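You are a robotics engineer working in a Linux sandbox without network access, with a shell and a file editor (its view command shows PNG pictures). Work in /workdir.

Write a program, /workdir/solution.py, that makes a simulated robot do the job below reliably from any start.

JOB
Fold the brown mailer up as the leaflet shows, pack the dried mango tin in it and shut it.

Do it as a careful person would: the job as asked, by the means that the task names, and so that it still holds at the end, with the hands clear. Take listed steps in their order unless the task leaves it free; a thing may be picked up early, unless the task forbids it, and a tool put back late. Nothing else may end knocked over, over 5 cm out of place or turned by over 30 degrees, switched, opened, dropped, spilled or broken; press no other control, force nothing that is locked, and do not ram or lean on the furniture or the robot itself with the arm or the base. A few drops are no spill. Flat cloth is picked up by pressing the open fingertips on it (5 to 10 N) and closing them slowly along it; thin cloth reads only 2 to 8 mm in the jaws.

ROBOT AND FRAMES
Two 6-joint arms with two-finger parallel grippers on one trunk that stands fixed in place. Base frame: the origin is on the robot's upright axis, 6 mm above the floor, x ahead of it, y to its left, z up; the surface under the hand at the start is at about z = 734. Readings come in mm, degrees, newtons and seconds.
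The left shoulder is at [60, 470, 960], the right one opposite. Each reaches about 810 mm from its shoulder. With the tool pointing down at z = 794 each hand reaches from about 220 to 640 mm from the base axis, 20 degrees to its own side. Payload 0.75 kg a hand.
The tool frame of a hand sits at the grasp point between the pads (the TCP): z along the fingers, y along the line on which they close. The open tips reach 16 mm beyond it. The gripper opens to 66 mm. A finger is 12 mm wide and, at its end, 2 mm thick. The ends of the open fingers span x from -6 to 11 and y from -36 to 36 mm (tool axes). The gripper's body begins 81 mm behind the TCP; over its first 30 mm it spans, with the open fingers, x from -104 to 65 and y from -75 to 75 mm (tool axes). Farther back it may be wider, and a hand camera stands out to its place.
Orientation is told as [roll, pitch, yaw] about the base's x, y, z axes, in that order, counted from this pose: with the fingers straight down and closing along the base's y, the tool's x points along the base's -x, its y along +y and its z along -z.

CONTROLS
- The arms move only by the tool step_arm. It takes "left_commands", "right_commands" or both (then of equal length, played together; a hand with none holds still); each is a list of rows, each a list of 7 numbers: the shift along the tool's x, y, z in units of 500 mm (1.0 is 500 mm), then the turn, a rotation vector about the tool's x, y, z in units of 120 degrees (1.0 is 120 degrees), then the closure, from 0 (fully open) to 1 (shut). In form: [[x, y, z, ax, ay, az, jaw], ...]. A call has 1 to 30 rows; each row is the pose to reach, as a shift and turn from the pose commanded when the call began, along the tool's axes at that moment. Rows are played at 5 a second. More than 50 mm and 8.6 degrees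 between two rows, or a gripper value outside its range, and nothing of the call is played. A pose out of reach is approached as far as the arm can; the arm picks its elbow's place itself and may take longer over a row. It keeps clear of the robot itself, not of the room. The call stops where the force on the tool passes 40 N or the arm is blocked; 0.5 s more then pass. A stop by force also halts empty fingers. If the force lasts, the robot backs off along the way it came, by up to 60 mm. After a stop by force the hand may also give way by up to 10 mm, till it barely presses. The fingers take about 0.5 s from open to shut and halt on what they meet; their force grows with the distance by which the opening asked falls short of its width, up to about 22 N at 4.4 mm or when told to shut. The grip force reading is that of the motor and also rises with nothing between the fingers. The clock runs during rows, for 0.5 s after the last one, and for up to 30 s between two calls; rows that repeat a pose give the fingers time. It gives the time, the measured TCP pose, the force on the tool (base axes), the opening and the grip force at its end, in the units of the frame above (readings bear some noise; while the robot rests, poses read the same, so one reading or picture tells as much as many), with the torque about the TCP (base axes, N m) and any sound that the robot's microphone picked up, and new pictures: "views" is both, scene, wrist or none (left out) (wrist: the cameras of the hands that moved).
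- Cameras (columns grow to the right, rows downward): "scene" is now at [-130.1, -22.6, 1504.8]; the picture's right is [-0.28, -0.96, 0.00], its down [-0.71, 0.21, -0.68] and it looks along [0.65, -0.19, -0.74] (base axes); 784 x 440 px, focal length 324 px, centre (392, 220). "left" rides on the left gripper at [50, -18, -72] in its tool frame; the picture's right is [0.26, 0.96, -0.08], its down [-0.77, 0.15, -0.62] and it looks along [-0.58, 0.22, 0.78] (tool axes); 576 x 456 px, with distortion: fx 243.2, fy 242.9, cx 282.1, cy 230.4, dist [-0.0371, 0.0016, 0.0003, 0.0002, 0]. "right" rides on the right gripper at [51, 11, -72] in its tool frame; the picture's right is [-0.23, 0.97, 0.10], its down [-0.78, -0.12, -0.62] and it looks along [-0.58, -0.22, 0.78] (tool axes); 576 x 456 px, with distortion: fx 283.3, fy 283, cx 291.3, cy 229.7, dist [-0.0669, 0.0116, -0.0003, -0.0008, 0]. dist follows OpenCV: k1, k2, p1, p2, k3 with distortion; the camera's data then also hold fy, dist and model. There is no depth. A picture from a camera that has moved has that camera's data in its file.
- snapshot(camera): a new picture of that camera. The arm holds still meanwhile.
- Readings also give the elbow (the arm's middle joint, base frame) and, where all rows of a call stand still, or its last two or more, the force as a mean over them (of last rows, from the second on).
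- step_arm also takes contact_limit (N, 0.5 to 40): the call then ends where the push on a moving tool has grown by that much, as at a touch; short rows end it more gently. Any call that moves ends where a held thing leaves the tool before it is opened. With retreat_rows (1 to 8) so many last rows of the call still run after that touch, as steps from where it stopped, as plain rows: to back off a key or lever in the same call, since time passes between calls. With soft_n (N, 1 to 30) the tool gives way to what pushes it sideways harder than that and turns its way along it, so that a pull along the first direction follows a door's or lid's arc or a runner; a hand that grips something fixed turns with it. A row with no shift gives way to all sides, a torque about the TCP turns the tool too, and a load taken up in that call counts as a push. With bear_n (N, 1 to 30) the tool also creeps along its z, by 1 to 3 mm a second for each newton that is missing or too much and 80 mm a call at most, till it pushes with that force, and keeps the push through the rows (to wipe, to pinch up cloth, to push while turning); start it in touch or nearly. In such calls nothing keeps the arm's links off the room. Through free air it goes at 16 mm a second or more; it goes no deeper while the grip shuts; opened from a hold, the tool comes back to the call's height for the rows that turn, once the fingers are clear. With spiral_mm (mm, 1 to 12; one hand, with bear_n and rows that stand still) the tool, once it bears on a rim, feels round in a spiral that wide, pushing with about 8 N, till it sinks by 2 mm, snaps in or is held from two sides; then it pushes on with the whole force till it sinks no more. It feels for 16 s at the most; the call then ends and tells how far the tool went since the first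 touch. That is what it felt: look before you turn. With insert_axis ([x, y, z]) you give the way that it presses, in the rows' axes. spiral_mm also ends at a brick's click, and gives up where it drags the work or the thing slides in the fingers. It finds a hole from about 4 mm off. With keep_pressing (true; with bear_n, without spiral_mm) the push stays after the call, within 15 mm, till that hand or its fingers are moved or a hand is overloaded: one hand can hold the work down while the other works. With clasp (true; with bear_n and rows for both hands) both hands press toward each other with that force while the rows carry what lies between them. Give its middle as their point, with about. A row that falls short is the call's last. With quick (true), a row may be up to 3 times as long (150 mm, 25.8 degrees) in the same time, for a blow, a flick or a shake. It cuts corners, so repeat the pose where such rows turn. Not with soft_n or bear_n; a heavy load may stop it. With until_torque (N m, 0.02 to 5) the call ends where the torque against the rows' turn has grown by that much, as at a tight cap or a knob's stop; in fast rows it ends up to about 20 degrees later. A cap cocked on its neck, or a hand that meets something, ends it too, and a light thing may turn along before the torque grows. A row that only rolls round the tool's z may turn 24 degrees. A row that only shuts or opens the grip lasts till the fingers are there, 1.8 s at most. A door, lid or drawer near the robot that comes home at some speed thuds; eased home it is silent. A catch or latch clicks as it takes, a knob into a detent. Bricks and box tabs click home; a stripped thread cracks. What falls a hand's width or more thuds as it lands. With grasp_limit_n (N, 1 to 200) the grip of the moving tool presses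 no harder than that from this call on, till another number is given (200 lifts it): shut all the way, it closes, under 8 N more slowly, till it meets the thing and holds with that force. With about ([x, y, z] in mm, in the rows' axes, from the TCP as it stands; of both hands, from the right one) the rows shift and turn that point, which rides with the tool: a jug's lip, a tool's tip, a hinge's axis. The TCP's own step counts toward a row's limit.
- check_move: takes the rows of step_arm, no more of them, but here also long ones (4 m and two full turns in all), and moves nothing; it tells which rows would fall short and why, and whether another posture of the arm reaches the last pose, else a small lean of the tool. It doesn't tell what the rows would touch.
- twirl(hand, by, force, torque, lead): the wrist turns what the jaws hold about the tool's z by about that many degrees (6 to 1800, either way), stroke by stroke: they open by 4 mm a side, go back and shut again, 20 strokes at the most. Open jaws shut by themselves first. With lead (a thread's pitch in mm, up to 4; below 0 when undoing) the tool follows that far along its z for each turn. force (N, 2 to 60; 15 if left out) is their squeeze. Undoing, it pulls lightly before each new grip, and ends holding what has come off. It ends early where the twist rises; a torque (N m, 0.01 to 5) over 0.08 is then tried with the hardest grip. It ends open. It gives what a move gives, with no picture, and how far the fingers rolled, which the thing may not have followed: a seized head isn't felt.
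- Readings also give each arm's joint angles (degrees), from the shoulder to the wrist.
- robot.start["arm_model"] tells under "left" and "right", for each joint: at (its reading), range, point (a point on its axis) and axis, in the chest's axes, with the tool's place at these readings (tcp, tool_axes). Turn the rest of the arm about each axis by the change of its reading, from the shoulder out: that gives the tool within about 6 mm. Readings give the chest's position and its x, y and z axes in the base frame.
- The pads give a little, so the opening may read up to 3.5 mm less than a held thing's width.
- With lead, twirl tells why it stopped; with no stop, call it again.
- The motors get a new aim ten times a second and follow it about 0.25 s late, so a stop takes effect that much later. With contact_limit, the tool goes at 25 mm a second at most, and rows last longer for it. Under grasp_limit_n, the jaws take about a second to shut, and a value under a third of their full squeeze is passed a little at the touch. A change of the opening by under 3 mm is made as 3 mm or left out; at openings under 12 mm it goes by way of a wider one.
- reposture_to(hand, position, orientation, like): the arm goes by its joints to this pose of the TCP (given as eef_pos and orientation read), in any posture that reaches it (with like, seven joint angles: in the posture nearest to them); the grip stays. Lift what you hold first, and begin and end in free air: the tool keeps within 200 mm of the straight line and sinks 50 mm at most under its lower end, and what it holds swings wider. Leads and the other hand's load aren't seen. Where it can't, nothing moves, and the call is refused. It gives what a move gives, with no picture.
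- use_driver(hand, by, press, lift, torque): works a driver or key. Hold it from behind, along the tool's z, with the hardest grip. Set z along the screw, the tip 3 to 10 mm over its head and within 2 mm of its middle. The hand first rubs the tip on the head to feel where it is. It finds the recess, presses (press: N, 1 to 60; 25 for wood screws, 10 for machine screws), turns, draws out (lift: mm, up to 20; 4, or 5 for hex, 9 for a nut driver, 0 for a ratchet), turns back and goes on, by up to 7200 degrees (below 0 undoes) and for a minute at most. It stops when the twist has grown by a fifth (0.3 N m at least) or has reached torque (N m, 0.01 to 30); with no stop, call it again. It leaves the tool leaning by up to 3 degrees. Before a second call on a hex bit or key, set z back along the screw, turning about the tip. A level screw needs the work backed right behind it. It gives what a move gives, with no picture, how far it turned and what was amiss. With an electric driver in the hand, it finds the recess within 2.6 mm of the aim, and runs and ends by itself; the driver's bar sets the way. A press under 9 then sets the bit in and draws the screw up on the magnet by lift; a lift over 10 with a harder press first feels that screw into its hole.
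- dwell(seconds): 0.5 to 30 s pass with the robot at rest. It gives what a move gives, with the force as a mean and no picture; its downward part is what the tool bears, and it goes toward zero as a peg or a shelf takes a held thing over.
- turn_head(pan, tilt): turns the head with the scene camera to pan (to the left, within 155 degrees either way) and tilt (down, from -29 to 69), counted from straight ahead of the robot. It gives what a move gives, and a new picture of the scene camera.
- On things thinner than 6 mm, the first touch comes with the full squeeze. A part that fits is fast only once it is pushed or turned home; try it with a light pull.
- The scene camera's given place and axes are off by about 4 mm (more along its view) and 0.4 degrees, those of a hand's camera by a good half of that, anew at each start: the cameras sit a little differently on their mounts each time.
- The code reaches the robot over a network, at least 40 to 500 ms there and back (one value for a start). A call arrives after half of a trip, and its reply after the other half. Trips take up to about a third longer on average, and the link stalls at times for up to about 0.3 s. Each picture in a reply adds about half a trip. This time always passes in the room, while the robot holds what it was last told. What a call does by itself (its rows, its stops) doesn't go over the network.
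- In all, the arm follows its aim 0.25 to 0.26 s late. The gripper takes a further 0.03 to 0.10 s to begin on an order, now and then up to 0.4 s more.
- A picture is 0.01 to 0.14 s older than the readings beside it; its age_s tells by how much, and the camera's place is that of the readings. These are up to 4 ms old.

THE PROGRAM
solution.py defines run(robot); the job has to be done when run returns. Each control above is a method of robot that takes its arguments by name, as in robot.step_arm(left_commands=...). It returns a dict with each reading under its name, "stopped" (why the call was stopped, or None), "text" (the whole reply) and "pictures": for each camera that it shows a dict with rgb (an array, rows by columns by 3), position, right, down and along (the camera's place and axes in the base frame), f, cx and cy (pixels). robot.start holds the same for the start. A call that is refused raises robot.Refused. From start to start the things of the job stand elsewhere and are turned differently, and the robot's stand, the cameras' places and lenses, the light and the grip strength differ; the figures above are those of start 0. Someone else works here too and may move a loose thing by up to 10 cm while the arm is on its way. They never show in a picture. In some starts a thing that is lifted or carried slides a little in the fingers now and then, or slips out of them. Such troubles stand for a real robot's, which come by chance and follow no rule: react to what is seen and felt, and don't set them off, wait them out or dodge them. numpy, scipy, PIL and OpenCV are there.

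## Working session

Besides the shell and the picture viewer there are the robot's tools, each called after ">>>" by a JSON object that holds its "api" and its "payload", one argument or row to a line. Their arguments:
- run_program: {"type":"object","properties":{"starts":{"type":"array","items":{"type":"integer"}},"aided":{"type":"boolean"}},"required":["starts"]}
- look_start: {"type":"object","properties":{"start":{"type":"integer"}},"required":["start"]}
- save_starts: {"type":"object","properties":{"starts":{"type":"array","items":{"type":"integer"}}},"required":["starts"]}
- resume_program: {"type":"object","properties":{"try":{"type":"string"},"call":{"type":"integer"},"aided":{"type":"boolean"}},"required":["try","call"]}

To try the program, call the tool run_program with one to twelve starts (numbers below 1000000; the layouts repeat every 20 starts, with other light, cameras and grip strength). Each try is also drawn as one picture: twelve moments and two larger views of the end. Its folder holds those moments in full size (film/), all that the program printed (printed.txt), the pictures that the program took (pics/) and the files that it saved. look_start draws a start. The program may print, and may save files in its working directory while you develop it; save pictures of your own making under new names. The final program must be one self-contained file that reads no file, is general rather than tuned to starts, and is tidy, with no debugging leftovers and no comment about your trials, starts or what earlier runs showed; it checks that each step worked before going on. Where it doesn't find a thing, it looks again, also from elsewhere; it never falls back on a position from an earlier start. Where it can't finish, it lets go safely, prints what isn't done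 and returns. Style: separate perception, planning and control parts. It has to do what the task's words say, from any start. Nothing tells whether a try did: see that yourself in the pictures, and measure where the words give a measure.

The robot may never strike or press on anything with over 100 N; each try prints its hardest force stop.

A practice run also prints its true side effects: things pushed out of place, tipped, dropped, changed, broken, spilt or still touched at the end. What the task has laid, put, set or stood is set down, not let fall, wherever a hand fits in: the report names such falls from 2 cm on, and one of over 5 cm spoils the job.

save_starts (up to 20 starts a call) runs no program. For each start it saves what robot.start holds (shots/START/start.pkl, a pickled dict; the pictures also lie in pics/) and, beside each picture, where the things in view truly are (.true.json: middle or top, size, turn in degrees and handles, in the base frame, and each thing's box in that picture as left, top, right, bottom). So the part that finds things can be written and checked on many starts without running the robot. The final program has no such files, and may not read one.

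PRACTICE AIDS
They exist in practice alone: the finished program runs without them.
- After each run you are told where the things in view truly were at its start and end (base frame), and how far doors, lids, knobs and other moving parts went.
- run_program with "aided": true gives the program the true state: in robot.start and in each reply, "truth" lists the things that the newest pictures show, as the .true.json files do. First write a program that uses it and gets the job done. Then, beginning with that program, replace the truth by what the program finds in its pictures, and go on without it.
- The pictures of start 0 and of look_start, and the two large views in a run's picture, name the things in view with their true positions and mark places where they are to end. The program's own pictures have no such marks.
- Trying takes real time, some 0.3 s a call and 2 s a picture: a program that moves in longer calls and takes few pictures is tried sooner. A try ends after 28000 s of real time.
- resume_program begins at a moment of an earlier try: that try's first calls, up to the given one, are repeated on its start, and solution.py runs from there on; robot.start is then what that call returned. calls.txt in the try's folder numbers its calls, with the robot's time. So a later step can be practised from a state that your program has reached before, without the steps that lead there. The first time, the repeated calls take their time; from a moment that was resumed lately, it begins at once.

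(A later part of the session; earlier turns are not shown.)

```bash
cd /workdir && cat src/60_control.py src/70_job.py
```

```text
# ======================================================================================
# Control
# ======================================================================================
JOINT_STIFFNESS = np.array([60, 275, 275, 78, 110, 10.4]) * 1000 * RAD
JOINT_SAG = np.array([0, -.38, .15, .15, -.2, 0])
JOINT_FRICTION = np.array([.08, .85, .33, .2, .2, .2])
ROWS_PER_CALL = 30


def tool_axes(orientation):
    return Rotation.from_euler('xyz', orientation, degrees=True).as_matrix() * [-1, 1, -1]


def read_joints(reply, hand):
    return np.delete(np.array(reply[hand + '_joint angles'], float), 2)


def blend(a, b, share):
    return Pose(a.p + (b.p - a.p) * share, turn(turn_between(a.R, b.R) * share) @ a.R,
                a.gap + (b.gap - a.gap) * share, a.push + (b.push - a.push) * share)


class Drive:
    """Turns the wanted joint angles of one soft arm into the rows that bring it there."""

    def __init__(self, hand, reply):
        self.hand, self.gap = hand, float(reply[hand + '_width'])
        self.anchor(reply)

    def anchor(self, reply):
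        self.q, self.push = read_joints(reply, self.hand), np.zeros(3)
        self.sense = self.load = np.zeros(6)
        self.sent = np.array(reply[self.hand + '_eef_pos'], float), tool_axes(reply[self.hand + '_orientation'])

    def realign(self, reply):
        """In free air the arm rests where it is wanted; if not, the robot holds another aim than the one sent."""
        q = read_joints(reply, self.hand)
        wanted, found = Chain(self.hand, self.q), Chain(self.hand, q)
        astray = norm(found.tip - wanted.tip) > 9 or norm(turn_between(wanted.R, found.R)) > 2.5
        if astray:
            aim = Chain(self.hand, q + JOINT_SAG + JOINT_FRICTION * self.sense)
            self.q, self.sent = q, (aim.tcp, aim.R)
        return astray

    def rows(self, steps):
        """Each joint is told to go farther by its sag, its friction and its share of the push."""
        (p, R), rows = self.sent, []
        for q, self.gap, self.push in steps:
            load = Chain(self.hand, q).levers @ self.push / JOINT_STIFFNESS
            self.sense = np.clip(self.sense + (q + load - self.q - self.load) / .06, -1, 1)
            self.q, self.load = q, load
            aim = Chain(self.hand, q + JOINT_SAG + JOINT_FRICTION * self.sense + load)
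            self.sent = aim.tcp, aim.R
            rows.append(np.r_[(aim.tcp - p) @ R / 500, turn_between(R, aim.R) @ R / 120,
                              np.clip(1 - self.gap / OPEN, 0, 1)].tolist())
        return rows


class Arms:
    """Moves the true fingertips, as the belief places them."""

    def __init__(self, robot, belief):
        self.robot, self.belief, self.reply = robot, belief, robot.start
        self.drives = {hand: Drive(hand, robot.start) for hand in HANDS}

    def aim(self, hand):
        drive = self.drives[hand]
        return Pose(*self.belief.true_pose(hand, drive.q), drive.gap, drive.push)

    def actual(self, hand):
        return Pose(*self.belief.true_pose(hand, read_joints(self.reply, hand)), self.reply[hand + '_width'])

    def joints(self, hand, pose, near=None):
        """The joint readings at which the hand truly has this pose."""
        p, R = pose.p, pose.R
        for _ in range(3):
            q, spare = solve_joints(hand, p, R)
            if near is not None:
                q = min(q, flipped_wrist(q), key=lambda option: abs(option - near).sum())
            error = self.belief.arm_error(hand, q)
            p, R = pose.p - error[:3], turn(-error[3:]) @ pose.R
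        if spare < 0:
            raise Setback(f'out of reach of the {hand} arm')
        return q

    def move(self, paths, stride=30, twist=7, **options):
        """Go through poses on straight lines, the hands in step; stride and twist are per row."""
        poses = {hand: self.aim(hand) for hand in paths}
        joints = {hand: self.drives[hand].q for hand in paths}
        steps = {hand: [] for hand in paths}
        for k in range(max(map(len, paths.values()))):
            legs = {hand: (poses[hand], path[min(k, len(path) - 1)]) for hand, path in paths.items()}
            count = 1 + int(max(max(norm(b.p - a.p) / stride, norm(turn_between(a.R, b.R)) / twist,
                                    norm(b.push - a.push) / 4, abs(b.gap - a.gap) / 20)
                                for a, b in legs.values()))
            for (hand, (a, b)), i in product(legs.items(), range(count)):
                poses[hand] = pose = blend(a, b, (i + 1) / count)
                joints[hand] = self.joints(hand, pose, joints[hand])
                steps[hand].append((joints[hand], pose.gap, pose.push))
        self.play(steps, **options)

    def swing(self, routes, retries=2):
        """Go through free air by the joints; a route lists joint angles with openings."""
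        steps = {hand: [] for hand in routes}
        for hand, route in routes.items():
            q, gap = self.drives[hand].q, self.drives[hand].gap
            for goal, goal_gap in route:
                links = [Chain(hand, q + (goal - q) * share) for share in np.linspace(0, 1, 9)]
                count = 1 + int(8 * max(max(norm(b.tcp - a.tcp) / 32, norm(turn_between(a.R, b.R)) / 6.5,
                                            abs(goal - q).max() / 120) for a, b in zip(links, links[1:])))
                steps[hand] += [(q + (goal - q) * share, gap + (goal_gap - gap) * share, np.zeros(3))
                                for share in np.arange(1, count + 1) / count]
                q, gap = goal, goal_gap
        self.play(steps)
        astray = {hand: route[-1:] for hand, route in routes.items() if self.drives[hand].realign(self.reply)}
        if astray and not retries:
            raise Setback('an arm does not arrive')
        if astray:
            self.swing(astray, retries - 1)

    def bears(self, hand):
        """Whether something holds the fingertips up from where the motors would take them."""
        drive = self.drives[hand]
        return Chain(hand, read_joints(self.reply, hand)).tip[2] - Chain(hand, drive.q + drive.load).tip[2] > 2.5

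    def land(self, poses):
        """Lower the fingertips till they bear on what lies at these poses, and learn their height from it."""
        depths = dict.fromkeys(poses, 4)
        while max(depths.values()) < 20:
            self.move({hand: [shifted(pose, -depths[hand] * Z)] for hand, pose in poses.items()}, stride=9)
            floating = [hand for hand in poses if not self.bears(hand)]
            if not floating:
                for hand, pose in poses.items():
                    if self.actual(hand).p[2] > pose.p[2] + 10:
                        raise Setback(f'the {hand} hand came down on something')
                for hand, height in [(hand, pose.p[2] - self.belief.x[2]) for hand, pose in poses.items()]:
                    self.belief.touch(hand, read_joints(self.reply, hand), height)
                return
            depths.update({hand: depths[hand] + 3 for hand in floating})
        raise Setback('the fingers found nothing to bear on')

    def pictures(self):
        self.play({hand: [(drive.q, drive.gap, drive.push)] for hand, drive in self.drives.items()}, views='both')
        return self.reply

    def play(self, steps, pause=0, **options):
        """Send the steps in as few calls as may be, and carry on where a call ends early for a harmless reason."""
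        length = max(map(len, steps.values())) + pause
        steps = {hand: rows + rows[-1:] * (length - len(rows)) for hand, rows in steps.items()}
        first = 0
        while first < length:
            for hand, rows in steps.items():
                options[hand + '_commands'] = copy(self.drives[hand]).rows(rows[first:first + ROWS_PER_CALL])
            self.reply = self.robot.step_arm(**options)
            reason = self.reply['stopped']
            short = re.search(r'out of reach.*?row (\d+).*?(?:short by ([\d.]+) mm|$)', self.reply['text'], re.M)
            last = re.search(r'row (\d+)', reason) if reason else short
            played = int(last.group(1)) if last else ROWS_PER_CALL
            for hand, rows in steps.items():
                self.drives[hand].rows(rows[first:first + played])
            for hand in HANDS if reason else ():
                self.drives[hand].anchor(self.reply)
            first += played
            if reason and 'left the tool' in reason:
                self.play({hand: [(self.drives[hand].q * (1 - share) + q * share, gap, push * share)
                                  for q, gap, push in rows[:first][-1:] for share in (.25, .5, .75, 1)]
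                           for hand, rows in steps.items()})
            elif reason or short and float(short.group(2) or 99) > 4:
                raise Setback(f'the move was {reason or "out of reach"}')


# ======================================================================================
# The job
# ======================================================================================
class Job:
    def __init__(self, robot):
        self.robot, self.belief = robot, Belief()
        self.arms, self.eyes, self.plan = Arms(robot, self.belief), Eyes(self.belief), Planner(self.belief)

    @property
    def mailer(self):
        return self.belief.mailer

    def look(self):
        return self.eyes.track(self.arms.pictures())

    def hand_at(self, direction):
        """The hand on the side to which this direction of the mailer points."""
        return 'left' if (self.mailer.axes @ direction)[1] > 0 else 'right'

    def travel(self, goals):
        routes = {}
        for hand, goal in goals.items():
            other = OTHER[hand]
            obstacles = [body(other, goals.get(other, self.arms.aim(other))), self.plan.tin_points(), self.mailer.surface()]
            poses = self.plan.route(hand, self.arms.aim(hand), goal, np.vstack(obstacles))
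            routes[hand] = [(self.arms.joints(hand, pose), pose.gap) for pose in poses]
        self.arms.swing(routes)

    def follow(self, paths, **options):
        """Move along paths that are given in the mailer's frame."""
        mailer = self.mailer
        self.arms.move({hand: [in_world(pose, mailer) for pose in path] for hand, path in paths.items()}, **options)

    def approach(self, poses):
        before = self.mailer
        self.travel({hand: in_world(pose, before) for hand, pose in poses.items()})
        self.look()
        if norm((self.mailer.state - before.state)[:4] * [1, 1, 0, 3]) > 20:
            raise Setback('the mailer has been moved')

    def touch_down(self, poses):
        self.approach({hand: shifted(pose, HOVER * Z) for hand, pose in poses.items()})
        self.arms.land({hand: in_world(pose, self.mailer) for hand, pose in poses.items()})
        self.follow({hand: [pose._replace(push=pose.push / 2), pose] for hand, pose in poses.items()})

    def lift_off(self, hands, height=HOVER):
        self.arms.move({hand: [shifted(self.arms.aim(hand), rise * Z) for rise in (2, height)] for hand in hands})

    def stand_back(self, focus):
        self.travel({hand: watch_pose(hand, self.mailer.world(focus) * [1, .7, 1]) for hand in HANDS})
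        return self.look()

    def survey(self):
        for hand in HANDS:
            find_fingers(View(hand, self.robot.start, self.belief), self.belief, self.robot.start)
        self.travel({hand: rest_pose(hand) for hand in HANDS})
        self.robot.turn_head(pan=0, tilt=52)
        self.eyes.survey(self.arms.pictures())
        self.crosswise = self.plan.station(self.mailer, (0, 180), (0, 65, 0), crosswise_trials)
        walled = self.mailer.bent({'front': 88, 'back': 88, 'lid': -25, 'tuck': 60})
        self.lengthwise = self.plan.station(walled, (-90,), (0, 0, 0), lengthwise_trials)

    def locate_tin(self, reply):
        self.belief.tin = None
        self.belief.tin = find_tin(self.eyes.views(reply), self.belief.x[2], self.belief.site.free)
        if self.belief.tin is None:
            raise Setback('the tin is not to be seen')

    def pick_tin(self, hand, flip, lean):
        place = self.belief.tin
        self.travel({hand: shifted(tin_grip(hand, place + flip * Z, self.belief.x[2], lean), 50 * Z)})
        for _ in range(3):
            self.locate_tin(self.arms.pictures())
            miss = self.belief.tin - place
            miss[2] = wrap(miss[2], 180)
            if norm(miss) > 30:
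                raise Setback('the tin has been moved')
            self.belief.tin = place = place + miss
            grip = tin_grip(hand, place + flip * Z, self.belief.x[2], lean)
            self.arms.move({hand: [shifted(grip, 40 * Z)]})
            if norm(miss) < 4:
                break
        self.arms.move({hand: [grip]}, stride=8)
        if self.arms.actual(hand).p[2] > grip.p[2] + 8:
            raise Setback('a finger came down on the tin')
        self.arms.move({hand: [grip._replace(gap=0)]}, pause=2)
        if not 50 < self.arms.actual(hand).gap < 60:
            raise Setback('the tin is not in the fingers')

    def park_tin(self):
        trials = [(hand, in_world(pose, state)) for state, poses in ((self.crosswise, crosswise_trials), (self.lengthwise, lengthwise_trials))
                  for hand, pose in poses(state)]
        place = self.plan.parking([self.mailer, self.crosswise, self.lengthwise], trials, self.lengthwise.state[[0, 1, 3]])
        if place is None:
            return
        _, hand, flip, lean = self.plan.tin_grips([self.belief.tin, place])
        self.pick_tin(hand, flip, lean)
        down = tin_grip(hand, place + flip * Z, self.belief.x[2], lean)._replace(gap=0)
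        self.arms.move({hand: [shifted(self.arms.aim(hand), 16 * Z)]})
        self.arms.move({hand: [shifted(down, 16 * Z)]}, stride=20)
        self.arms.move({hand: [down._replace(push=-6 * Z)]}, stride=6)
        self.arms.move({hand: [down._replace(gap=OPEN)]}, pause=2)
        self.belief.tin = place
        self.arms.move({hand: [shifted(self.arms.aim(hand), 50 * Z)]}, stride=12)

    def drag_blank(self):
        goal = self.crosswise
        for _ in range(8):
            miss = self.mailer.world(BLANK_MIDDLE) - goal.world(BLANK_MIDDLE)
            if norm(miss / [15, 30, 999]) < 1 and abs(wrap(self.mailer.yaw - goal.yaw)) < 6:
                return
            spots, states = self.plan.drag(goal)
            own = self.mailer.unplaced()
            self.touch_down({hand: Pose(spot, self.mailer.axes.T @ drag_pose(hand, own, spot).R, 0, -12 * Z)
                             for hand, spot in spots.items()})
            self.arms.move(drag_paths(spots, [self.mailer.placed(*state.origin[:2], state.yaw) for state in states]), stride=15)
            self.belief.reset([0, 1, 3], states[-1].state[[0, 1, 3]], [8, 8, 4])
            self.lift_off(spots)
            self.stand_back(BLANK_MIDDLE)

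    def work(self, hand, path, holder, **options):
        self.follow({hand: path, OTHER[hand]: braced(holder, path)}, **options)

    def prise(self, name, point, normal, angle, spots):
        """With the other hand holding the blank down, bend a flat flap so that it stays off the table."""
        hand = self.hand_at(normal)
        for attempt, (lean, force) in enumerate(((18, 8), (14, 9), (22, 8), (54, 7))):
            slide, lift, leave = prise_paths(hand, name, point, normal, angle, lean, force)
            holder = self.plan.holder(OTHER[hand], spots, [self.mailer], slide + lift[-1:])
            self.touch_down({hand: slide[0]} if attempt else {hand: slide[0], OTHER[hand]: holder})
            for path, stride in ((slide[1:], 3), (lift, 10), (leave, 25)):
                self.work(hand, path, holder, stride=stride)
            self.belief.expect({name: 10}, 8)
            self.belief.loosen(2, 1)
            self.look()
            if self.mailer[name] > 5:
                return holder
        raise Setback('the flap does not come off the table')

    def lift_lid(self):
        self.prise('back', (0, 266.3), Y, 44, [(0, 10)])
        self.lift_off(HANDS)

    def crease_tuck(self):
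        flat = self.mailer.bent({'back': 0, 'lid': 0})
        hinge = Hinge(flat, 'tuck', 0)
        hand = self.hand_at(Y)
        fold = fold_path(hand, hinge, 33, 25, 125, gap=40)
        holder = self.plan.holder(OTHER[hand], [(0, 165)], [flat.bent({'tuck': 125})], fold[::2])
        self.approach({hand: spatula(hand, Y, hinge.at(65, 15)), OTHER[hand]: shifted(holder, 50 * Z)})
        self.follow({hand: [spatula(hand, Y, hinge.at(radius, 0) + 7 * Z) for radius in (60, 32)]}, stride=12)
        self.follow({OTHER[hand]: [shifted(holder, 0), holder]}, stride=10)
        self.work(hand, fold, holder, stride=4)
        self.work(hand, [spatula(hand, Y, hinge.at(33, 80, 2)), spatula(hand, Y, hinge.at(70, 25))], holder)
        self.lift_off([OTHER[hand]], 50)
        self.belief.expect({'tuck': 62}, 40)
        self.belief.expect({'back': 10, 'lid': 0}, 6)
        self.belief.loosen(3, 1.5)
        self.stand_back(BLANK_MIDDLE)

    def lift_front(self):
        side = -int(np.sign(self.mailer.axes[0, 0]))
        holder = self.prise(('front ear', side), (131 * side, -97.3), np.array([.45 * side, -.89, 0]), 35, [(70 * side, -5)])
        hand = self.hand_at(-Y)
        self.work(hand, corner_path(hand, side), holder, stride=4, twist=4)
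        self.lift_off([OTHER[hand]])
        self.belief.expect({'front': 15, ('front ear', side): 0}, 10)
        self.belief.loosen(5, 2)
        self.look()

    def raise_walls(self, lasts=(150, 150)):
        hinges = [Hinge(FLAT, name, 24) for name in ('front', 'back')]
        (front, back), (a, b) = hinges, [self.hand_at(hinge.out) for hinge in hinges]
        if self.mailer['back'] < 40:
            path = [spatula(a, -Y, front.at(radius, 0) + 3 * Z) for radius in (68, 46)] + fold_path(a, front, 45, 12, 26, gap=OPEN)
            path += fold_path(a, front, 41, 45, 130, gap=40) + overfold_path(a, front, EARS_TOUCH)[:1]
            holder = self.plan.holder(b, [(24, 18)], [self.mailer.bent({'front': angle}) for angle in (90, 140)], path[::2])
            self.travel({a: in_world(shifted(path[0], 12 * Z), self.mailer)})
            self.touch_down({b: holder})
            self.work(a, path, holder, stride=3.5)
            self.belief.expect({'front': EARS_TOUCH}, 3)
            self.lift_off([b])
            path = chain_path(b, self.mailer, range(10, 65, 9))
            self.travel({b: in_world(shifted(path[0], HOVER * Z), self.mailer)})
            self.follow({b: path}, stride=10)
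            self.belief.expect({'front': 141, 'back': 98, 'lid': 10}, 4.5)
            self.belief.expect({('front ear', side): -12 for side in (-1, 1)}, 4.5)
            self.belief.loosen(8, 3)
            self.look()
            self.follow({b: fold_path(b, back, WALL_RADIUS, 100, EARS_TOUCH)}, stride=3.5)
        else:
            self.approach({hand: spatula(hand, hinge.out, hinge.at(110, 15), AJAR) for hand, hinge in zip((a, b), hinges)})
            self.follow({hand: fold_path(hand, hinge, WALL_RADIUS, 60, EARS_TOUCH) for hand, hinge in zip((a, b), hinges)}, stride=3.5)
        self.follow({hand: overfold_path(hand, hinge, last) for hand, hinge, last in zip((a, b), hinges, lasts)}, stride=2, pause=8)
        self.follow({hand: [spatula(hand, hinge.out, hinge.at(radius, angle, 3), AJAR) for radius, angle in ((37, 125), (37, 90), (60, 35), (110, 20))]
                     for hand, hinge in zip((a, b), hinges)})
        self.belief.expect({'front': 84, 'back': 84, 'lid': -12, 'tuck': 55}, 15)
        self.belief.expect({(ear, side): -10 for ear in ('front ear', 'back ear') for side in (-1, 1)}, 14)
        self.belief.loosen(5, 2)
        self.stand_back(0 * X)

    def place_tray(self, goal):
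        """Slide and turn the mailer by its front wall."""
        def grips(hand, lean):
            pinch, start = wall_pinch(hand, self.mailer, lean), self.mailer
            return [in_world(pinch, start.placed(*(start.origin + (goal.origin - start.origin) * share)[:2],
                                                 start.yaw + wrap(goal.yaw - start.yaw) * share))
                    for share in np.linspace(0, 1, 7)]

        hand, lean = min(product(HANDS, (10, 0, 20, -10)), key=lambda way: self.plan.effort(way[0], grips(*way)))
        self.approach({hand: shifted(wall_pinch(hand, self.mailer, lean), 45 * Z)._replace(gap=40)})
        path = grips(hand, lean)
        self.arms.move({hand: [path[0]._replace(gap=40), path[0]]}, stride=10, pause=2)
        if not .5 < self.arms.actual(hand).gap < 6:
            raise Setback('the front wall is not in the fingers')
        self.arms.move({hand: path + [path[-1]._replace(gap=40)]}, stride=10, twist=4)
        self.lift_off([hand], 45)
        self.belief.reset([0, 1, 3], goal.state[[0, 1, 3]], [8, 8, 4])
        self.stand_back(0 * X)

    def fold_ear(self, ear, last=162):
        hand = self.hand_at(ear[1] * X)
        path = ear_path(hand, self.mailer, ear, last)
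        holder = self.plan.holder(OTHER[hand], [(-25 * ear[1], -10)], [self.mailer], path[-3:])
        self.travel({hand: in_world(path[0], self.mailer)})
        self.touch_down({OTHER[hand]: holder})
        self.work(hand, ear_path(hand, self.mailer, ear, last)[:-1], holder, stride=5)
        self.work(hand, ear_path(hand, self.mailer, ear, last)[-1:], holder, stride=10)
        self.lift_off([OTHER[hand]], 60)
        self.belief.expect({ear: 55}, 32)
        self.belief.expect({name: self.mailer[name] for name in ('front', 'back')}, 4)
        self.belief.loosen(3, 1.5)
        self.look()


def crosswise_trials(mailer):
    back = 'left' if mailer.axes[1, 1] > 0 else 'right'
    return [(back, spatula(back, Y, np.array([0, v, 2]))) for v in (278, 20)] + [
        (OTHER[back], spatula(OTHER[back], -Y, np.array([0, v, 2]))) for v in (-122, -20)] + [
        (OTHER[back], Pose(np.array([0, 160, 4]), attitude(OTHER[back], -mailer.yaw, 40)))]


def lengthwise_trials(mailer):
    return [(hand, spatula(hand, -SIDE[hand] * X, np.array([-SIDE[hand] * u, v, z]), gap, lean=lean, back=back))
            for hand in HANDS for u, v, z, gap, lean, back in (
                (214, 0, 2, OPEN, 54, 0), (125, -70, 15, 0, 45, 0), (55, 40, 15, 0, 50, 0), (90, -15, 20, 0, 0, 15))]


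def drag_paths(spots, states):
    """Each hand presses on its spot, pulls along against the table's friction and keeps the blank taut."""
    paths, middle = {}, np.mean(list(spots.values()), 0)
    for hand, spot in spots.items():
        paths[hand] = [drag_pose(hand, b, spot)._replace(
            push=4 * unit(b.world(spot) - a.world(spot)) + b.axes @ unit(spot - middle) * 1.5 - 12 * Z)
            for a, b in zip(states, states[1:])]
    return paths
```

```bash
cd /workdir && cat src/40_belief.py src/47_eyes.py
```

```text
# ======================================================================================
# Perception: one Gaussian belief over the mailer and the errors of arms and cameras
# ======================================================================================
FIELD_NODES = grid([220, 400, 580], [-100, 80, 260, 440], [740, 920, 1100])
N_TOOL = 15 + 3 * len(FIELD_NODES) + 6


def error_basis(hand, q):
    """How the true fingertip pose differs from the read one: a known part, and a matrix for the unknowns."""
    chain = Chain(hand, q)
    by_joint = np.hstack([chain.levers * RAD, chain.axes]).T
    shift = np.eye(6)[:, :3]
    by_stand = np.hstack([np.cross(np.eye(3), chain.tip - SHOULDER[hand]) * RAD, np.eye(3)]).T
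    by_length = shift @ np.stack([chain.upper[:, 2], chain.fore[:, 2], chain.R[:, 2]], 1)
    field = unit(np.exp(-(norm(chain.tip * [1, SIDE[hand], 1] - FIELD_NODES, axis=1) / 200) ** 2))
    basis = np.hstack([by_joint * [.4, .15, .15, 1.6, 1.6, 2.5], by_stand * .15, by_length * 2, shift * 3,
                       np.kron(shift, field) * 2.8, np.diag([.9, .9, .9, .3, .3, .3])])
    wrist_load = -np.cross(chain.axes[4], chain.R @ [-.059, 0, .76])[2]
    return -.45 * wrist_load * by_joint[:, 4], basis


class Belief:
    def __init__(self):
        sizes = [('mailer', N_MAILER), ('scene', 6)] + [(hand, N_TOOL) for hand in HANDS]
        sizes += [((hand, 'mount'), 6) for hand in HANDS]
        ends = np.cumsum([size for _, size in sizes])
        self.part = {name: np.arange(end - size, end) for (name, size), end in zip(sizes, ends)}
        self.x, self.P = np.zeros(ends[-1]), np.eye(ends[-1])
        self.last_tip = {hand: np.zeros(3) for hand in HANDS}
        self.site = self.tin = None

    @property
    def mailer(self):
        return Mailer(self.x)

    def doubt(self, name):
        return np.sqrt(self.P[crease(name), crease(name)])

    def reset(self, index, value, spread):
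        self.x[index] = value
        self.P[index, :] = self.P[:, index] = 0
        self.P[index, index] = np.square(spread)

    def expect(self, angles, spread):
        """These creases have been worked on and should now stand about so."""
        self.reset([crease(name) for name in angles], list(angles.values()), spread)

    def loosen(self, shift, yaw):
        """The mailer may have slid by about this much."""
        self.P[[0, 1, 3], [0, 1, 3]] += np.square([shift, shift, yaw])

    def arm_error(self, hand, q):
        known, basis = error_basis(hand, q)
        return known + basis @ self.x[self.part[hand]]

    def true_pose(self, hand, q):
        chain, error = Chain(hand, q), self.arm_error(hand, q)
        return chain.tip + error[:3], turn(error[3:]) @ chain.R

    def arrive(self, hand, q):
        """The part of an arm's error that holds only nearby fades as the hand travels."""
        tip, local = Chain(hand, q).tip, self.part[hand][-6:]
        kept = .9 * np.exp(-.5 * (norm(tip - self.last_tip[hand]) / 60) ** 2)
        self.last_tip[hand] = tip
        self.x[local] *= kept
        self.P[local, :] *= kept
        self.P[:, local] *= kept
        self.P[local, local] += 1 - kept ** 2

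    def camera_error(self, name, position, q):
        """The shift and turn of a camera as a known part plus a matrix times x, and the point of turning."""
        matrix = np.zeros((6, len(self.x)))
        if name == 'scene':
            matrix[:, self.part[name]] = np.diag([5, 5, 5, .45, .45, .45])
            return np.zeros(6), matrix, position
        chain = Chain(name, q)
        known, matrix[:, self.part[name]] = error_basis(name, q)
        lever = np.cross(chain.R.T, chain.tip - position).T * RAD
        matrix[:, self.part[name, 'mount']] = np.block([[chain.R * 2.6, lever * .25], [0 * chain.R, chain.R * .25]])
        return known, matrix, chain.tip

    def absorb(self, H, information, pull):
        """Take in a measurement of H @ x, given by its information matrix and the pull of its residuals."""
        PH = self.P @ H.T
        gain = PH @ np.linalg.inv(np.eye(len(H)) + information @ H @ PH)
        self.x += gain @ pull
        self.P -= gain @ information @ PH.T
        self.P = (self.P + self.P.T) / 2

    def touch(self, hand, q, height):
        """The fingertips are known to be this high over the table."""
        self.arrive(hand, q)
        H = np.zeros((1, len(self.x)))
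        H[0, 2], H[0, self.part[hand]] = -1, error_basis(hand, q)[1][2]
        miss = height - (self.true_pose(hand, q)[0][2] - self.x[2])
        self.absorb(H, np.eye(1), np.array([miss]))


def sample(image, pixels):
    pixels = np.clip(pixels, -9, 9999).astype(np.float32).reshape((-1,) + pixels.shape[-2:])
    return cv2.remap(image, pixels[..., 0], pixels[..., 1], cv2.INTER_LINEAR, borderMode=cv2.BORDER_REPLICATE)


def slopes(image, blur):
    image = cv2.GaussianBlur(image, (0, 0), blur)
    return np.dstack([cv2.Sobel(image, -1, 1, 0), cv2.Sobel(image, -1, 0, 1)]) / 8


class View:
    """One picture, its camera as the belief corrects it, and what of the robot may be in the way."""

    def __init__(self, name, reply, belief):
        self.name, self.data = name, reply['pictures'][name]
        self.rgb = self.data['rgb'].astype(np.float32)
        self.size = np.array(self.rgb.shape[1::-1])
        self.white = np.percentile(self.rgb[::4, ::4, :2].mean(2), 97)
        self.logs = logs = np.log(self.rgb + .15 * self.white)
        self.fields = {}
        self.redness, self.lightness = logs[..., 0] - logs[..., 1], logs[..., :2].mean(2)
        joints = {hand: read_joints(reply, hand) for hand in HANDS}
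        self.known, self.matrix, self.pivot = belief.camera_error(name, np.array(self.data['position']),
                                                                  joints.get(name))
        self.correct(self.known + self.matrix @ belief.x)
        self.solids = [(np.zeros(3), np.eye(3), DECK)]
        if belief.tin is not None:
            self.solids.append((np.r_[belief.tin[:2], belief.x[2]], about(Z, belief.tin[2]), TIN_BOX))
        for hand, q in joints.items():
            boxes, chain = hand_boxes(hand, reply[hand + '_width']), Chain(hand, q)
            boxes = boxes[:8] + [[-2], [2]] if hand == name else boxes + [[-4], [4]]
            self.solids.append((*belief.true_pose(hand, q), boxes))
            if hand != name:
                self.solids.append((chain.elbow, chain.fore, np.array([[[-35, -45, -30], [35, 45, 300]]])))

    def correct(self, error):
        R = turn(error[3:])
        self.eye = self.pivot + R @ (self.data['position'] - self.pivot) + error[:3]
        self.axes = R @ np.stack([self.data[key] for key in ('right', 'down', 'along')], 1)

    def project(self, points):
        data, local = self.data, (points - self.eye) @ self.axes
        depth = np.maximum(local[..., 2], .5 * norm(local[..., :2], axis=-1) + 1e-6)
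        x, y = local[..., 0] / depth, local[..., 1] / depth
        k1, k2, p1, p2, k3 = data.get('dist', np.zeros(5))
        r = x * x + y * y
        swell = 1 + r * (k1 + r * (k2 + r * k3)) + 2 * (p1 * y + p2 * x)
        return np.stack([(x * swell + p2 * r) * data['f'] + data['cx'],
                         (y * swell + p1 * r) * data.get('fy', data['f']) + data['cy']], -1)

    def inside(self, pixels):
        return ((pixels > 3) & (pixels < self.size - 4)).all(-1)

    def sees(self, points):
        seen = self.inside(self.project(points))
        for p, R, boxes in self.solids:
            seen[seen] = ~box_hides((self.eye - p) @ R, (points[seen] - p) @ R, boxes)
        return seen

    def edge_strength(self, pixels, normals, rim, blur, contrast=1):
        """0 to 1: a fall in redness across the mailer's rim, a change in lightness across its other edges."""
        if blur not in self.fields:
            self.fields[blur] = np.dstack([slopes(self.redness, blur) / -.10, slopes(self.lightness, blur) / .15])
            self.fields[blur] *= 2.5 * np.hypot(blur, 1)
        field = sample(self.fields[blur], pixels).reshape(pixels.shape[:-1] + (4,))
        slope = np.where(rim[..., None], field[..., :2], field[..., 2:])
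        across = dot(slope, normals)
        across = np.where(rim, np.maximum(across, 0), abs(across))
        return np.tanh(across / contrast) * (across ** 2 / (dot(slope, slope) + 1e-6)) ** 2 * self.inside(pixels)


class Edges:
    """The edges of the mailer that one view should show."""

    def __init__(self, view, mailer, chosen=slice(None)):
        panels = EDGE_PANEL[chosen]
        points, faces = mailer.locate(panels, EDGE_POINT[chosen]), mailer.R[panels][:, :, 2]
        outward = apply(mailer.R[panels], EDGE_NORMAL[chosen])
        along, rays = np.cross(faces, outward), unit(points - view.eye)
        aside = unit(np.cross(along, rays))
        aside *= np.sign(dot(aside, outward))[:, None]
        points = points + faces * np.sign(dot(faces, aside))[:, None] * CARD / 2
        seen = view.sees(points) & (abs(dot(along, rays)) < .95)
        panels, points, along, aside, faces = (part[seen] for part in (panels, points, along, aside, faces))
        distance = norm(points - view.eye, axis=1)
        pixel = distance[:, None] / view.data['f']
        near, behind = mailer.cast(view.eye, unit(points + aside * .5 - view.eye))
        far, _ = mailer.cast(view.eye, unit(points + aside * (1.5 + 2 * pixel) - view.eye))
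        rim = np.isinf(near) & np.isinf(far)
        step = np.isfinite(near) & (near > distance - 5) & (abs(dot(mailer.R[behind][:, :, 2], faces)) < .9)
        keep = rim | step
        self.panels, self.points, self.rim = panels[keep], points[keep], rim[keep]
        self.pixels = view.project(self.points)
        flow = view.project(self.points[:, None] + np.eye(3)) - self.pixels[:, None]
        self.normals = unit(np.einsum('ni,nij->nj', along[keep], flow))[:, ::-1] * [1, -1]
        self.normals *= np.sign(dot(self.normals, np.einsum('ni,nij->nj', aside[keep], flow)))[:, None]
        self.gain = apply(flow, self.normals)

    def jacobian(self, view, mailer):
        """How far each edge moves across itself, in pixels, with the mailer's state and the camera's error."""
        every = np.arange(len(PANELS))
        axes, pivots = apply(mailer.R, AXES), mailer.locate(every, PIVOTS)
        axes[0] = Z
        bends = dot(np.cross(axes, self.points[:, None] - pivots), self.gain[:, None]) * MOVED_BY[self.panels]
        return (np.hstack([self.gain, bends * RAD]),
                -np.hstack([self.gain, np.cross(self.points - view.pivot, self.gain) * RAD]))

    def search(self, view, reach):
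        """For each edge, where across it the picture's three best edges within reach lie, and their strength."""
        steps = np.arange(-reach.max() - 1, reach.max() + 1.1, .5 if reach.max() < 9 else 1)
        pixels = self.pixels[:, None] + steps[:, None] * self.normals[:, None]
        strength = view.edge_strength(pixels, self.normals[:, None], self.rim[:, None], 1.)
        a, b, c = strength[:, :-2], strength[:, 1:-1], strength[:, 2:]
        places = steps[1:-1] + (steps[1] - steps[0]) * np.clip(.5 * (a - c) / np.minimum(a - 2 * b + c, -1e-9), -1, 1)
        peaks = b * ((b >= a) & (b > c) & (b > .3) & (abs(places) <= reach[:, None]))
        best = np.argsort(-peaks, 1)[:, :3]
        return np.take_along_axis(places, best, 1), np.take_along_axis(peaks, best, 1)


class Fit:
    """Brings the mailer's state and the cameras' errors into line with the pictures of one moment."""

    def __init__(self, belief, views):
        self.belief, self.views = belief, views
        self.H = np.vstack([np.eye(len(belief.x))[:N_MAILER]] + [view.matrix for view in views])
        self.consult()
        self.y = self.prior.copy()
        self.information, self.quality = np.zeros_like(self.spread), 0.

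    def consult(self):
        """Take the prior from the belief; panels beyond a vaguely known crease are left out of the fit."""
        belief = self.belief
        self.prior = self.H @ belief.x + np.concatenate([np.zeros(N_MAILER)] + [view.known for view in self.views])
        self.spread = self.H @ belief.P @ self.H.T
        self.vague = [name for name in list(PANEL)[1:] if belief.doubt(name) > 5]
        self.chosen = ~MOVED_BY[:, [PANEL[name] for name in self.vague]].any(1)[EDGE_PANEL]

    def arrange(self):
        for view, error in zip(self.views, self.y[N_MAILER:].reshape(-1, 6)):
            view.correct(error)
        return Mailer(self.y)

    def slide(self, shifts, yaws, blur, views):
        """Move the mailer to the best of a grid of places."""
        mailer, moves = self.arrange(), grid(shifts, shifts, [0])
        scores = np.zeros((len(yaws), len(moves)))
        for view, (k, yaw) in product(views, enumerate(yaws)):
            edges = Edges(view, mailer.placed(*mailer.origin[:2], mailer.yaw + yaw), np.flatnonzero(self.chosen)[::2])
            rim = edges.rim
            if rim.any():
                pixels = view.project(edges.points[rim] + moves[:, None])
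                width = max(1., round(blur * np.median(norm(edges.gain[rim], axis=1))))
                scores[k] += (view.edge_strength(pixels, edges.normals[rim], rim[rim], width) - .15).sum(1)
        k, i = np.unravel_index(scores.argmax(), scores.shape)
        self.y[:4] += np.r_[moves[i], yaws[k]]
        return scores[k, i]

    def scan(self, names, angles):
        """Set these creases to the one angle at which the pictures show their panels' edges best."""
        mailer, scores = self.arrange(), np.zeros(len(angles))
        chosen = np.isin(EDGE_PANEL, [PANEL[name] for name in names])
        for view, (k, angle) in product(self.views, enumerate(angles)):
            edges = Edges(view, mailer.bent(dict.fromkeys(names, angle)), chosen)
            if len(edges.points):
                scores[k] += (edges.search(view, 1 + norm(edges.gain, axis=1))[1][:, 0] - .3).sum()
        self.y[[crease(name) for name in names]] = angles[scores.argmax()]
        self.belief.expect(dict.fromkeys(names, angles[scores.argmax()]), 2.5)
        return scores

    def refine(self, scales=(1, .6, .35, .2, .1, 0, 0)):
        stiffness = np.linalg.inv(self.spread)
        for scale in scales:
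            mailer, parts = self.arrange(), []
            for k, view in enumerate(self.views):
                edges = Edges(view, mailer, self.chosen)
                if len(edges.points):
                    J = np.zeros((len(edges.points), len(self.y)))
                    J[:, :N_MAILER], J[:, N_MAILER + 6 * k:N_MAILER + 6 * k + 6] = edges.jacobian(view, mailer)
                    noise = np.hypot(.4, np.where(edges.rim, .4, 1.) * norm(edges.gain, axis=1))
                    slack = scale * np.minimum(np.sqrt(dot(J @ self.spread, J)), 16)
                    parts.append((J, noise, slack, edges.rim, edges.panels,
                                  *edges.search(view, 2.5 * (slack + noise) + 1)))
            if not parts:
                return
            J, noise, slack, rim, panels, places, strength = (np.concatenate(part) for part in zip(*parts))
            step, rows = np.zeros(len(self.y)), np.arange(len(J))
            for narrowing in (1.5, 1, .7, .5, .4):
                width = 1.5 * noise + narrowing * slack
                fitness = strength / (1 + ((places - (J @ step)[:, None]) / width[:, None]) ** 2) ** 2
                pick = fitness.argmax(1)
                weight = fitness[rows, pick] * np.where(rim, .25, .1) / (noise ** 2 + (.1 * slack) ** 2)
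                self.information = (J.T * weight) @ J
                step = np.linalg.solve(self.information + stiffness,
                                       (J.T * weight) @ places[rows, pick] - stiffness @ (self.y - self.prior))
            self.y += step
        found = fitness[rows, pick] > .12
        self.quality = found[rim].sum() / (rim.sum() + 5)
        self.support = {name: (found[panels == k].sum(), (panels == k).sum()) for name, k in PANEL.items()}
        self.arrange()

    def measure_creases(self):
        """The two creases along the top of a side wall bend alike and are measured together."""
        for name in self.vague:
            if name[0] != 'top':
                reach = 2.5 * self.belief.doubt(name)
                angles = self.y[crease(name)] + np.arange(-reach, reach + 1, 1. if name[0] == 'inner' else 2.)
                least, most = (-3, 96) if name[0] == 'inner' else (-70 if PANELS[PANEL[name]].parent else -3, 125)
                self.scan([('top', name[1]), name] if name[0] == 'inner' else [name],
                          angles[(angles > least) & (angles < most)])
        self.consult()
        self.refine((.5, .2, 0, 0))

    def commit(self):
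        pull = (self.information + np.linalg.inv(self.spread)) @ (self.y - self.prior)
        self.belief.absorb(self.H, self.information, pull)


class Eyes:
    """Keeps the belief up to date from the pictures of all three cameras."""

    def __init__(self, belief):
        self.belief = belief

    def views(self, reply):
        for hand in HANDS:
            self.belief.arrive(hand, read_joints(reply, hand))
        return [View(name, reply, self.belief) for name in ('scene',) + HANDS]

    def survey(self, reply):
        """Find the flat blank, the table, the leaflet and the tin with nothing known before."""
        belief, views = self.belief, self.views(reply)
        x, y, yaw = find_blank(views[0], TABLE_HEIGHT)
        creases = np.zeros(N_MAILER - 4)
        belief.reset(belief.part['mailer'], np.r_[x, y, TABLE_HEIGHT, yaw, creases], np.r_[12, 10, 14, 3, creases + .3])
        for chosen in (views[:1], views):
            fit = Fit(belief, chosen)
            fit.refine()
            if fit.quality < .45:
                raise Setback('the flat mailer is not to be seen')
            fit.commit()
        belief.site = Site(views, belief.mailer)
        belief.tin = find_tin(views, belief.x[2], belief.site.free)

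    def track(self, reply):
        """Find the mailer again, near where it was or else farther off, and measure the creases in doubt."""
        belief, views = self.belief, self.views(reply)
        fit = Fit(belief, views)
        fit.refine()
        for reach, yaw, step in ((30, 12, 3), (120, 42, 6)):
            if fit.quality > .6:
                break
            belief.loosen(reach / 2, yaw / 2)
            other = Fit(belief, views)
            other.slide(np.arange(-reach, reach + 1, step), np.arange(-yaw, yaw + 1, step / 2), step * .6, views)
            other.refine((.6, .35, .2, .1, 0, 0))
            fit = other
        if fit.quality < .45:
            raise Setback('the mailer is not where it should be')
        if fit.vague:
            fit.measure_creases()
        fit.commit()
        return fit
```

```bash
cd /workdir && cat dev/e_side.py dev/harness.py dev/mk.sh dev/last.sh dev/lib.py dev/crop.py dev/sub.py; ls runs | tail -5; ls start0/pics
```

```text
def main(j):
    self=j; hand='right'; side=1
    loosen,stand,roll=side_paths(hand,side)
    self.approach({hand:shifted(loosen[0],10*Z),'left':squaring_path('left',self.mailer,-side)[0]})
    Tap.verbose=2
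    path=squaring_path('left',self.mailer,-side); holder=path[-1]
    for p in path: self.follow({'left':[p]},stride=4)
    self.work(hand,loosen,holder,stride=7)
    self.work(hand,stand,holder,stride=7)
    for p in roll: self.work(hand,[p],holder,stride=4,twist=3)
    self.work(hand,[roll[-1]._replace(push=-10*Z)],holder,pause=4)
    self.work(hand,[roll[-1]._replace(gap=30)],holder,pause=2)
    self.lift_off(HANDS,60)
    self.belief.expect({(n,side):45 for n in ('outer','top','inner')},25)
    self.belief.expect({'front':80,'back':80},8)
    self.stand_back(0*X)
# ---------------- development harness (not part of the final program)
import pickle,os,sys,traceback,time
from copy import deepcopy
class Tap:
    verbose=False
    def __init__(s,robot,n=0): s._r=robot; s.start=robot.start; s.Refused=robot.Refused; s.n=n; s.log={}; s.keep(robot.start); s.job=None
    def keep(s,r): s.last=r; s.log[s.n]={**{k:v for k,v in r.items() if k not in('pictures','arm_model')},'v2':1,'pics':list(r.get('pictures') or [])}
    def snap(s):
        j=s.job
        if j:
            b=dict(j.belief.__dict__); b['P']=b['P'].copy(); b['x']=b['x'].copy(); b['last_tip']=dict(b['last_tip']); b['site']=b['site'] and b['site'].__dict__
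            s.log[s.n]['state']=(b,{h:deepcopy(d.__dict__) for h,d in j.arms.drives.items()},{k:(('M',v.state) if isinstance(v,Mailer) else ('V',deepcopy(v))) for k,v in j.__dict__.items() if k not in('robot','belief','arms','eyes','plan') and not callable(v)})
    def __getattr__(s,name):
        def f(**k):
            s.snap(); quiet=k.get('views')
            if Tap.verbose==2 and name=='step_arm' and not quiet: k['views']='scene'
            r=getattr(s._r,name)(**k); s.n+=1; s.keep(r); s.log[s.n]['call']=(name,k)
            for l in r['text'].split('\n'):
                if any(w in l for w in('sound','heard','leant','out of reach','stopped','click')): print('   !',s.n,l[:170])
            if Tap.verbose and name=='step_arm' and not quiet:
                j=s.job; m=j.mailer
                def one(h):
                    p,R=j.belief.true_pose(h,read_joints(r,h)); w=r[h+'_width']; I=lambda v:','.join(str(int(round(x))) for x in v)
                    e=(p-j.belief.true_pose(h,s.aims[h])[0])@m.axes if h in s.__dict__.get('aims',{}) else 0*p
                    return f"{h[0]}({I(m.local(p+SIDE[h]*R[:,1]*w/2))})e({I(e)})w{w:.0f} F({I(np.array(r[h+'_wrist_force'])@m.axes)})"
                note(*[one(h) for h in HANDS if h+'_commands' in k ])
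            return r
        return f
TAP=None
_rows=Drive.rows
def _rw(self,steps):
    if TAP and len(steps): TAP.__dict__.setdefault('aims',{})[self.hand]=steps[-1][0]
    return _rows(self,steps)
Drive.rows=_rw
def note(*a):
    print(f"#{TAP.n} {TAP.last['time']:.0f}s",*a,'|',true_text(TAP.last))
def belief_text(m): return f"[{m.origin[0]:.0f} {m.origin[1]:.0f} {m.origin[2]+1.5:.0f} y{wrap(m.yaw):.0f}] "+' '.join(f'{short(n)}{m[n]:.0f}' if m[n]>0 else f'{short(n)}({m[n]:.0f})' for n in list(PANEL)[1:] if abs(m[n])>2)
_track=Eyes.track
def _tr(self,*a,**k):
    try: f=_track(self,*a,**k)
    except Setback as e: note('LOOK FAILED',e); raise
    note(f'look q{f.quality:.2f}',belief_text(self.belief.mailer)); return f
Eyes.track=_tr
def restore(j,log,n):
    b,_,o=log[n]['state']; d=log[n-(0 if 'v2' in log[n] else 1)]['state'][1]; j.belief.__dict__.update(deepcopy(b))
    if b['site']: j.belief.site=Site.__new__(Site); j.belief.site.__dict__.update(b['site'])
    for h in HANDS:
        j.arms.drives[h].__dict__.update(d[h])
        if log[n]['stopped'] and 'v2' not in log[n]: j.arms.drives[h].anchor(log[n])
    for k,(t,v) in o.items(): setattr(j,k,Mailer(v) if t=='M' else v)
def run(robot):
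    global TAP
    np.set_printoptions(suppress=True,precision=1,linewidth=200)
    TAP=Tap(robot,RESUME[1] if RESUME else 0)
    try:
        j=TAP.job=Job(TAP)
        if RESUME: restore(j,pickle.load(open(f'/workdir/runs/{RESUME[0]}/log.pkl','rb')),RESUME[1])
        main(j)
    except Exception: print(''.join(l+'\n' for l in traceback.format_exc().split('\n')[4:] if '^^' not in l))
    TAP.snap(); pickle.dump(TAP.log,open('log.pkl','wb')); print(' '*2500)
#!/bin/bash
# usage: mk.sh [run call] < experiment
cd /workdir/dev; (cat ../src/*.py truth.py harness.py; if [ -n "$1" ]; then echo "RESUME=('$1',$2)"; else echo RESUME=None; fi; cat -) > ../solution.py; python3 -c "exec(open('../solution.py').read())"
#!/bin/bash
d=$(ls -d /workdir/runs/* | tail -${1:-1} | head -1); echo $d; grep -v '^ *$' $d/printed.txt | cut -c1-${2:-200}
# loads the sources for offline work
import glob,pickle,json,sys,os,time
for _f in sorted(glob.glob('/workdir/src/*.py')): exec(compile(open(_f).read(),_f,'exec'))
np.set_printoptions(suppress=True,precision=2,linewidth=200)
exec(open('/workdir/dev/truth.py').read())
def overlay(view,mailer,scale=1):
    im=np.clip(view.rgb[...,::-1]*230/view.white,0,255).astype('u1').copy(); e=Edges(view,mailer)
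    im=cv2.resize(im,None,fx=scale,fy=scale,interpolation=cv2.INTER_CUBIC)
    for p,r in zip(e.pixels,e.rim): cv2.circle(im,tuple(np.round((p+.5)*scale-.5).astype(int)),1,(255,0,0) if r else (0,0,255),-1)
    return im if view.name=='scene' else im[::-1,::-1].copy()
def tile(ims,cols,out='/tmp/m.png',scale=1,names=None):
    ims=[cv2.resize(i,None,fx=scale,fy=scale,interpolation=cv2.INTER_AREA) for i in ims]
    H=max(i.shape[0] for i in ims);W=max(i.shape[1] for i in ims); M=np.zeros((-(-len(ims)//cols)*H,cols*W,3),'u1')
    for k,i in enumerate(ims):
        if names: cv2.putText(i,str(names[k]),(3,14),0,.5,(0,0,255),1)
        M[k//cols*H:k//cols*H+i.shape[0],k%cols*W:k%cols*W+i.shape[1]]=i
    cv2.imwrite(out,M)
def shot(i):
    s=pickle.load(open(f'/workdir/shots/{i}/start.pkl','rb')); t=json.load(open(f'/workdir/shots/{i}/pics/000_scene.true.json'))
    s['truth']=t if isinstance(t,list) else t['things']; return s
def loadpic(f):
    p=json.load(open(f[:-4]+'.json')); p={k:(np.array(v) if isinstance(v,list) else v) for k,v in p.items()}
    p['rgb']=cv2.imread(f)[...,::-1].copy(); return p
@lru_cache(4)
def runlog(run): return pickle.load(open('/workdir/runs/'+run+'/log.pkl','rb'))
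def reply(run,n):
    d='/workdir/runs/'+run; L=runlog(run); r=dict(L[n]); r['pictures']={c:loadpic(sorted(glob.glob(f'{d}/pics/*_{c}.png'),key=lambda f:int(os.path.basename(f).split('_')[0]))[-sum(c in L[k]['pics'] for k in L if k>=n)]) for c in r['pics']}; return r
def job_at(run,n):
    """the job as it was after call n had been dealt with"""
    g={}; src=open('/workdir/dev/harness.py').read(); i=src.index('def restore'); k=src.index('def run')
    from copy import deepcopy; globals()['deepcopy']=deepcopy; exec(src[i:k],globals())
    r=reply(run,n)
    class R: start=r
    j=Job(R); restore(j,pickle.load(open('/workdir/runs/'+run+'/log.pkl','rb')),n); return j
exec(open('/workdir/dev/truth.py').read())
def clearance(hand,pose,mailer,skip=()):
    """nearest card to fingers and to body; pose in the mailer's frame"""
    own=mailer.unplaced(); k=np.r_[FACE_PANEL,EDGE_PANEL]; pts=own.locate(k,np.vstack([FACE_POINT,EDGE_POINT]))
    keep=~np.isin(k,[PANEL[n] for n in skip])&(pts[:,2]>6); k=k[keep]; q=(pts[keep]-pose.p)@pose.R; B=hand_boxes(hand,round(pose.gap)); out=''
    for name,b in (('fing',B[:8]),('body',B[8:])):
        d=box_distance(q,b); i=d.argmin(); out+=f' {name} {d[i]:.0f} {short(list(PANEL)[k[i]])}'
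    return out
# crop.py run cam half n n n ... : crops round the fingertips (or mailer for scene)
exec(open('/workdir/dev/lib.py').read())
run,cam,half=sys.argv[1],sys.argv[2],int(sys.argv[3]); ims=[]
for n in sys.argv[4:]:
    r=reply(run,int(n)); v=View(cam,r,Belief()); im=r['pictures'][cam]['rgb'][...,::-1].copy()
    if cam=='scene': c=v.project(r['state'][0]['x'][:3]+40*Z+about(Z,r['state'][0]['x'][3])@[0,40,0])
    else: ch=Chain(cam,read_joints(r,cam)); c=v.project(ch.tip+ch.R[:,1]*SIDE[cam]*r[cam+'_width']/2)
    im=cv2.getRectSubPix(im,(2*half,int(1.5*half)),tuple(map(float,c.round()+.5))); im=cv2.resize(im,(380,285),interpolation=cv2.INTER_CUBIC)
    ims.append(im if cam=='scene' else im[::-1,::-1].copy())
tile(ims,4,names=sys.argv[4:])
def sub(f,a,b):
    f='/workdir/src/'+[x for x in __import__('os').listdir('/workdir/src') if x.startswith(str(f))][0]
    s=open(f).read(); assert s.count(a)==1,(f,a,s.count(a)); open(f,'w').write(s.replace(a,b,1))
def redef(f,head,new):
    """replace the def/class that starts with head (incl. its indentation)"""
    import re
    f='/workdir/src/'+[x for x in __import__('os').listdir('/workdir/src') if x.startswith(str(f))][0]
    L=open(f).read().split('\n'); I=[i for i,l in enumerate(L) if l.startswith(head)]; assert len(I)==1,(head,I); i=I[0]
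    ind=len(head)-len(head.lstrip()); j=i+1
    while j<len(L) and (not L[j].strip() or len(L[j])-len(L[j].lstrip())>ind): j+=1
    while not L[j-1].strip(): j-=1
    if not new:
        while j<len(L) and not L[j].strip(): j+=1
    open(f,'w').write('\n'.join(L[:i]+(new.strip('\n').split('\n') if new else [])+L[j:]))
052_start0
053_start0
054_start0
055_start0
056_start0
000_left.json
000_left.png
000_right.json
000_right.png
000_scene.json
000_scene.png
```

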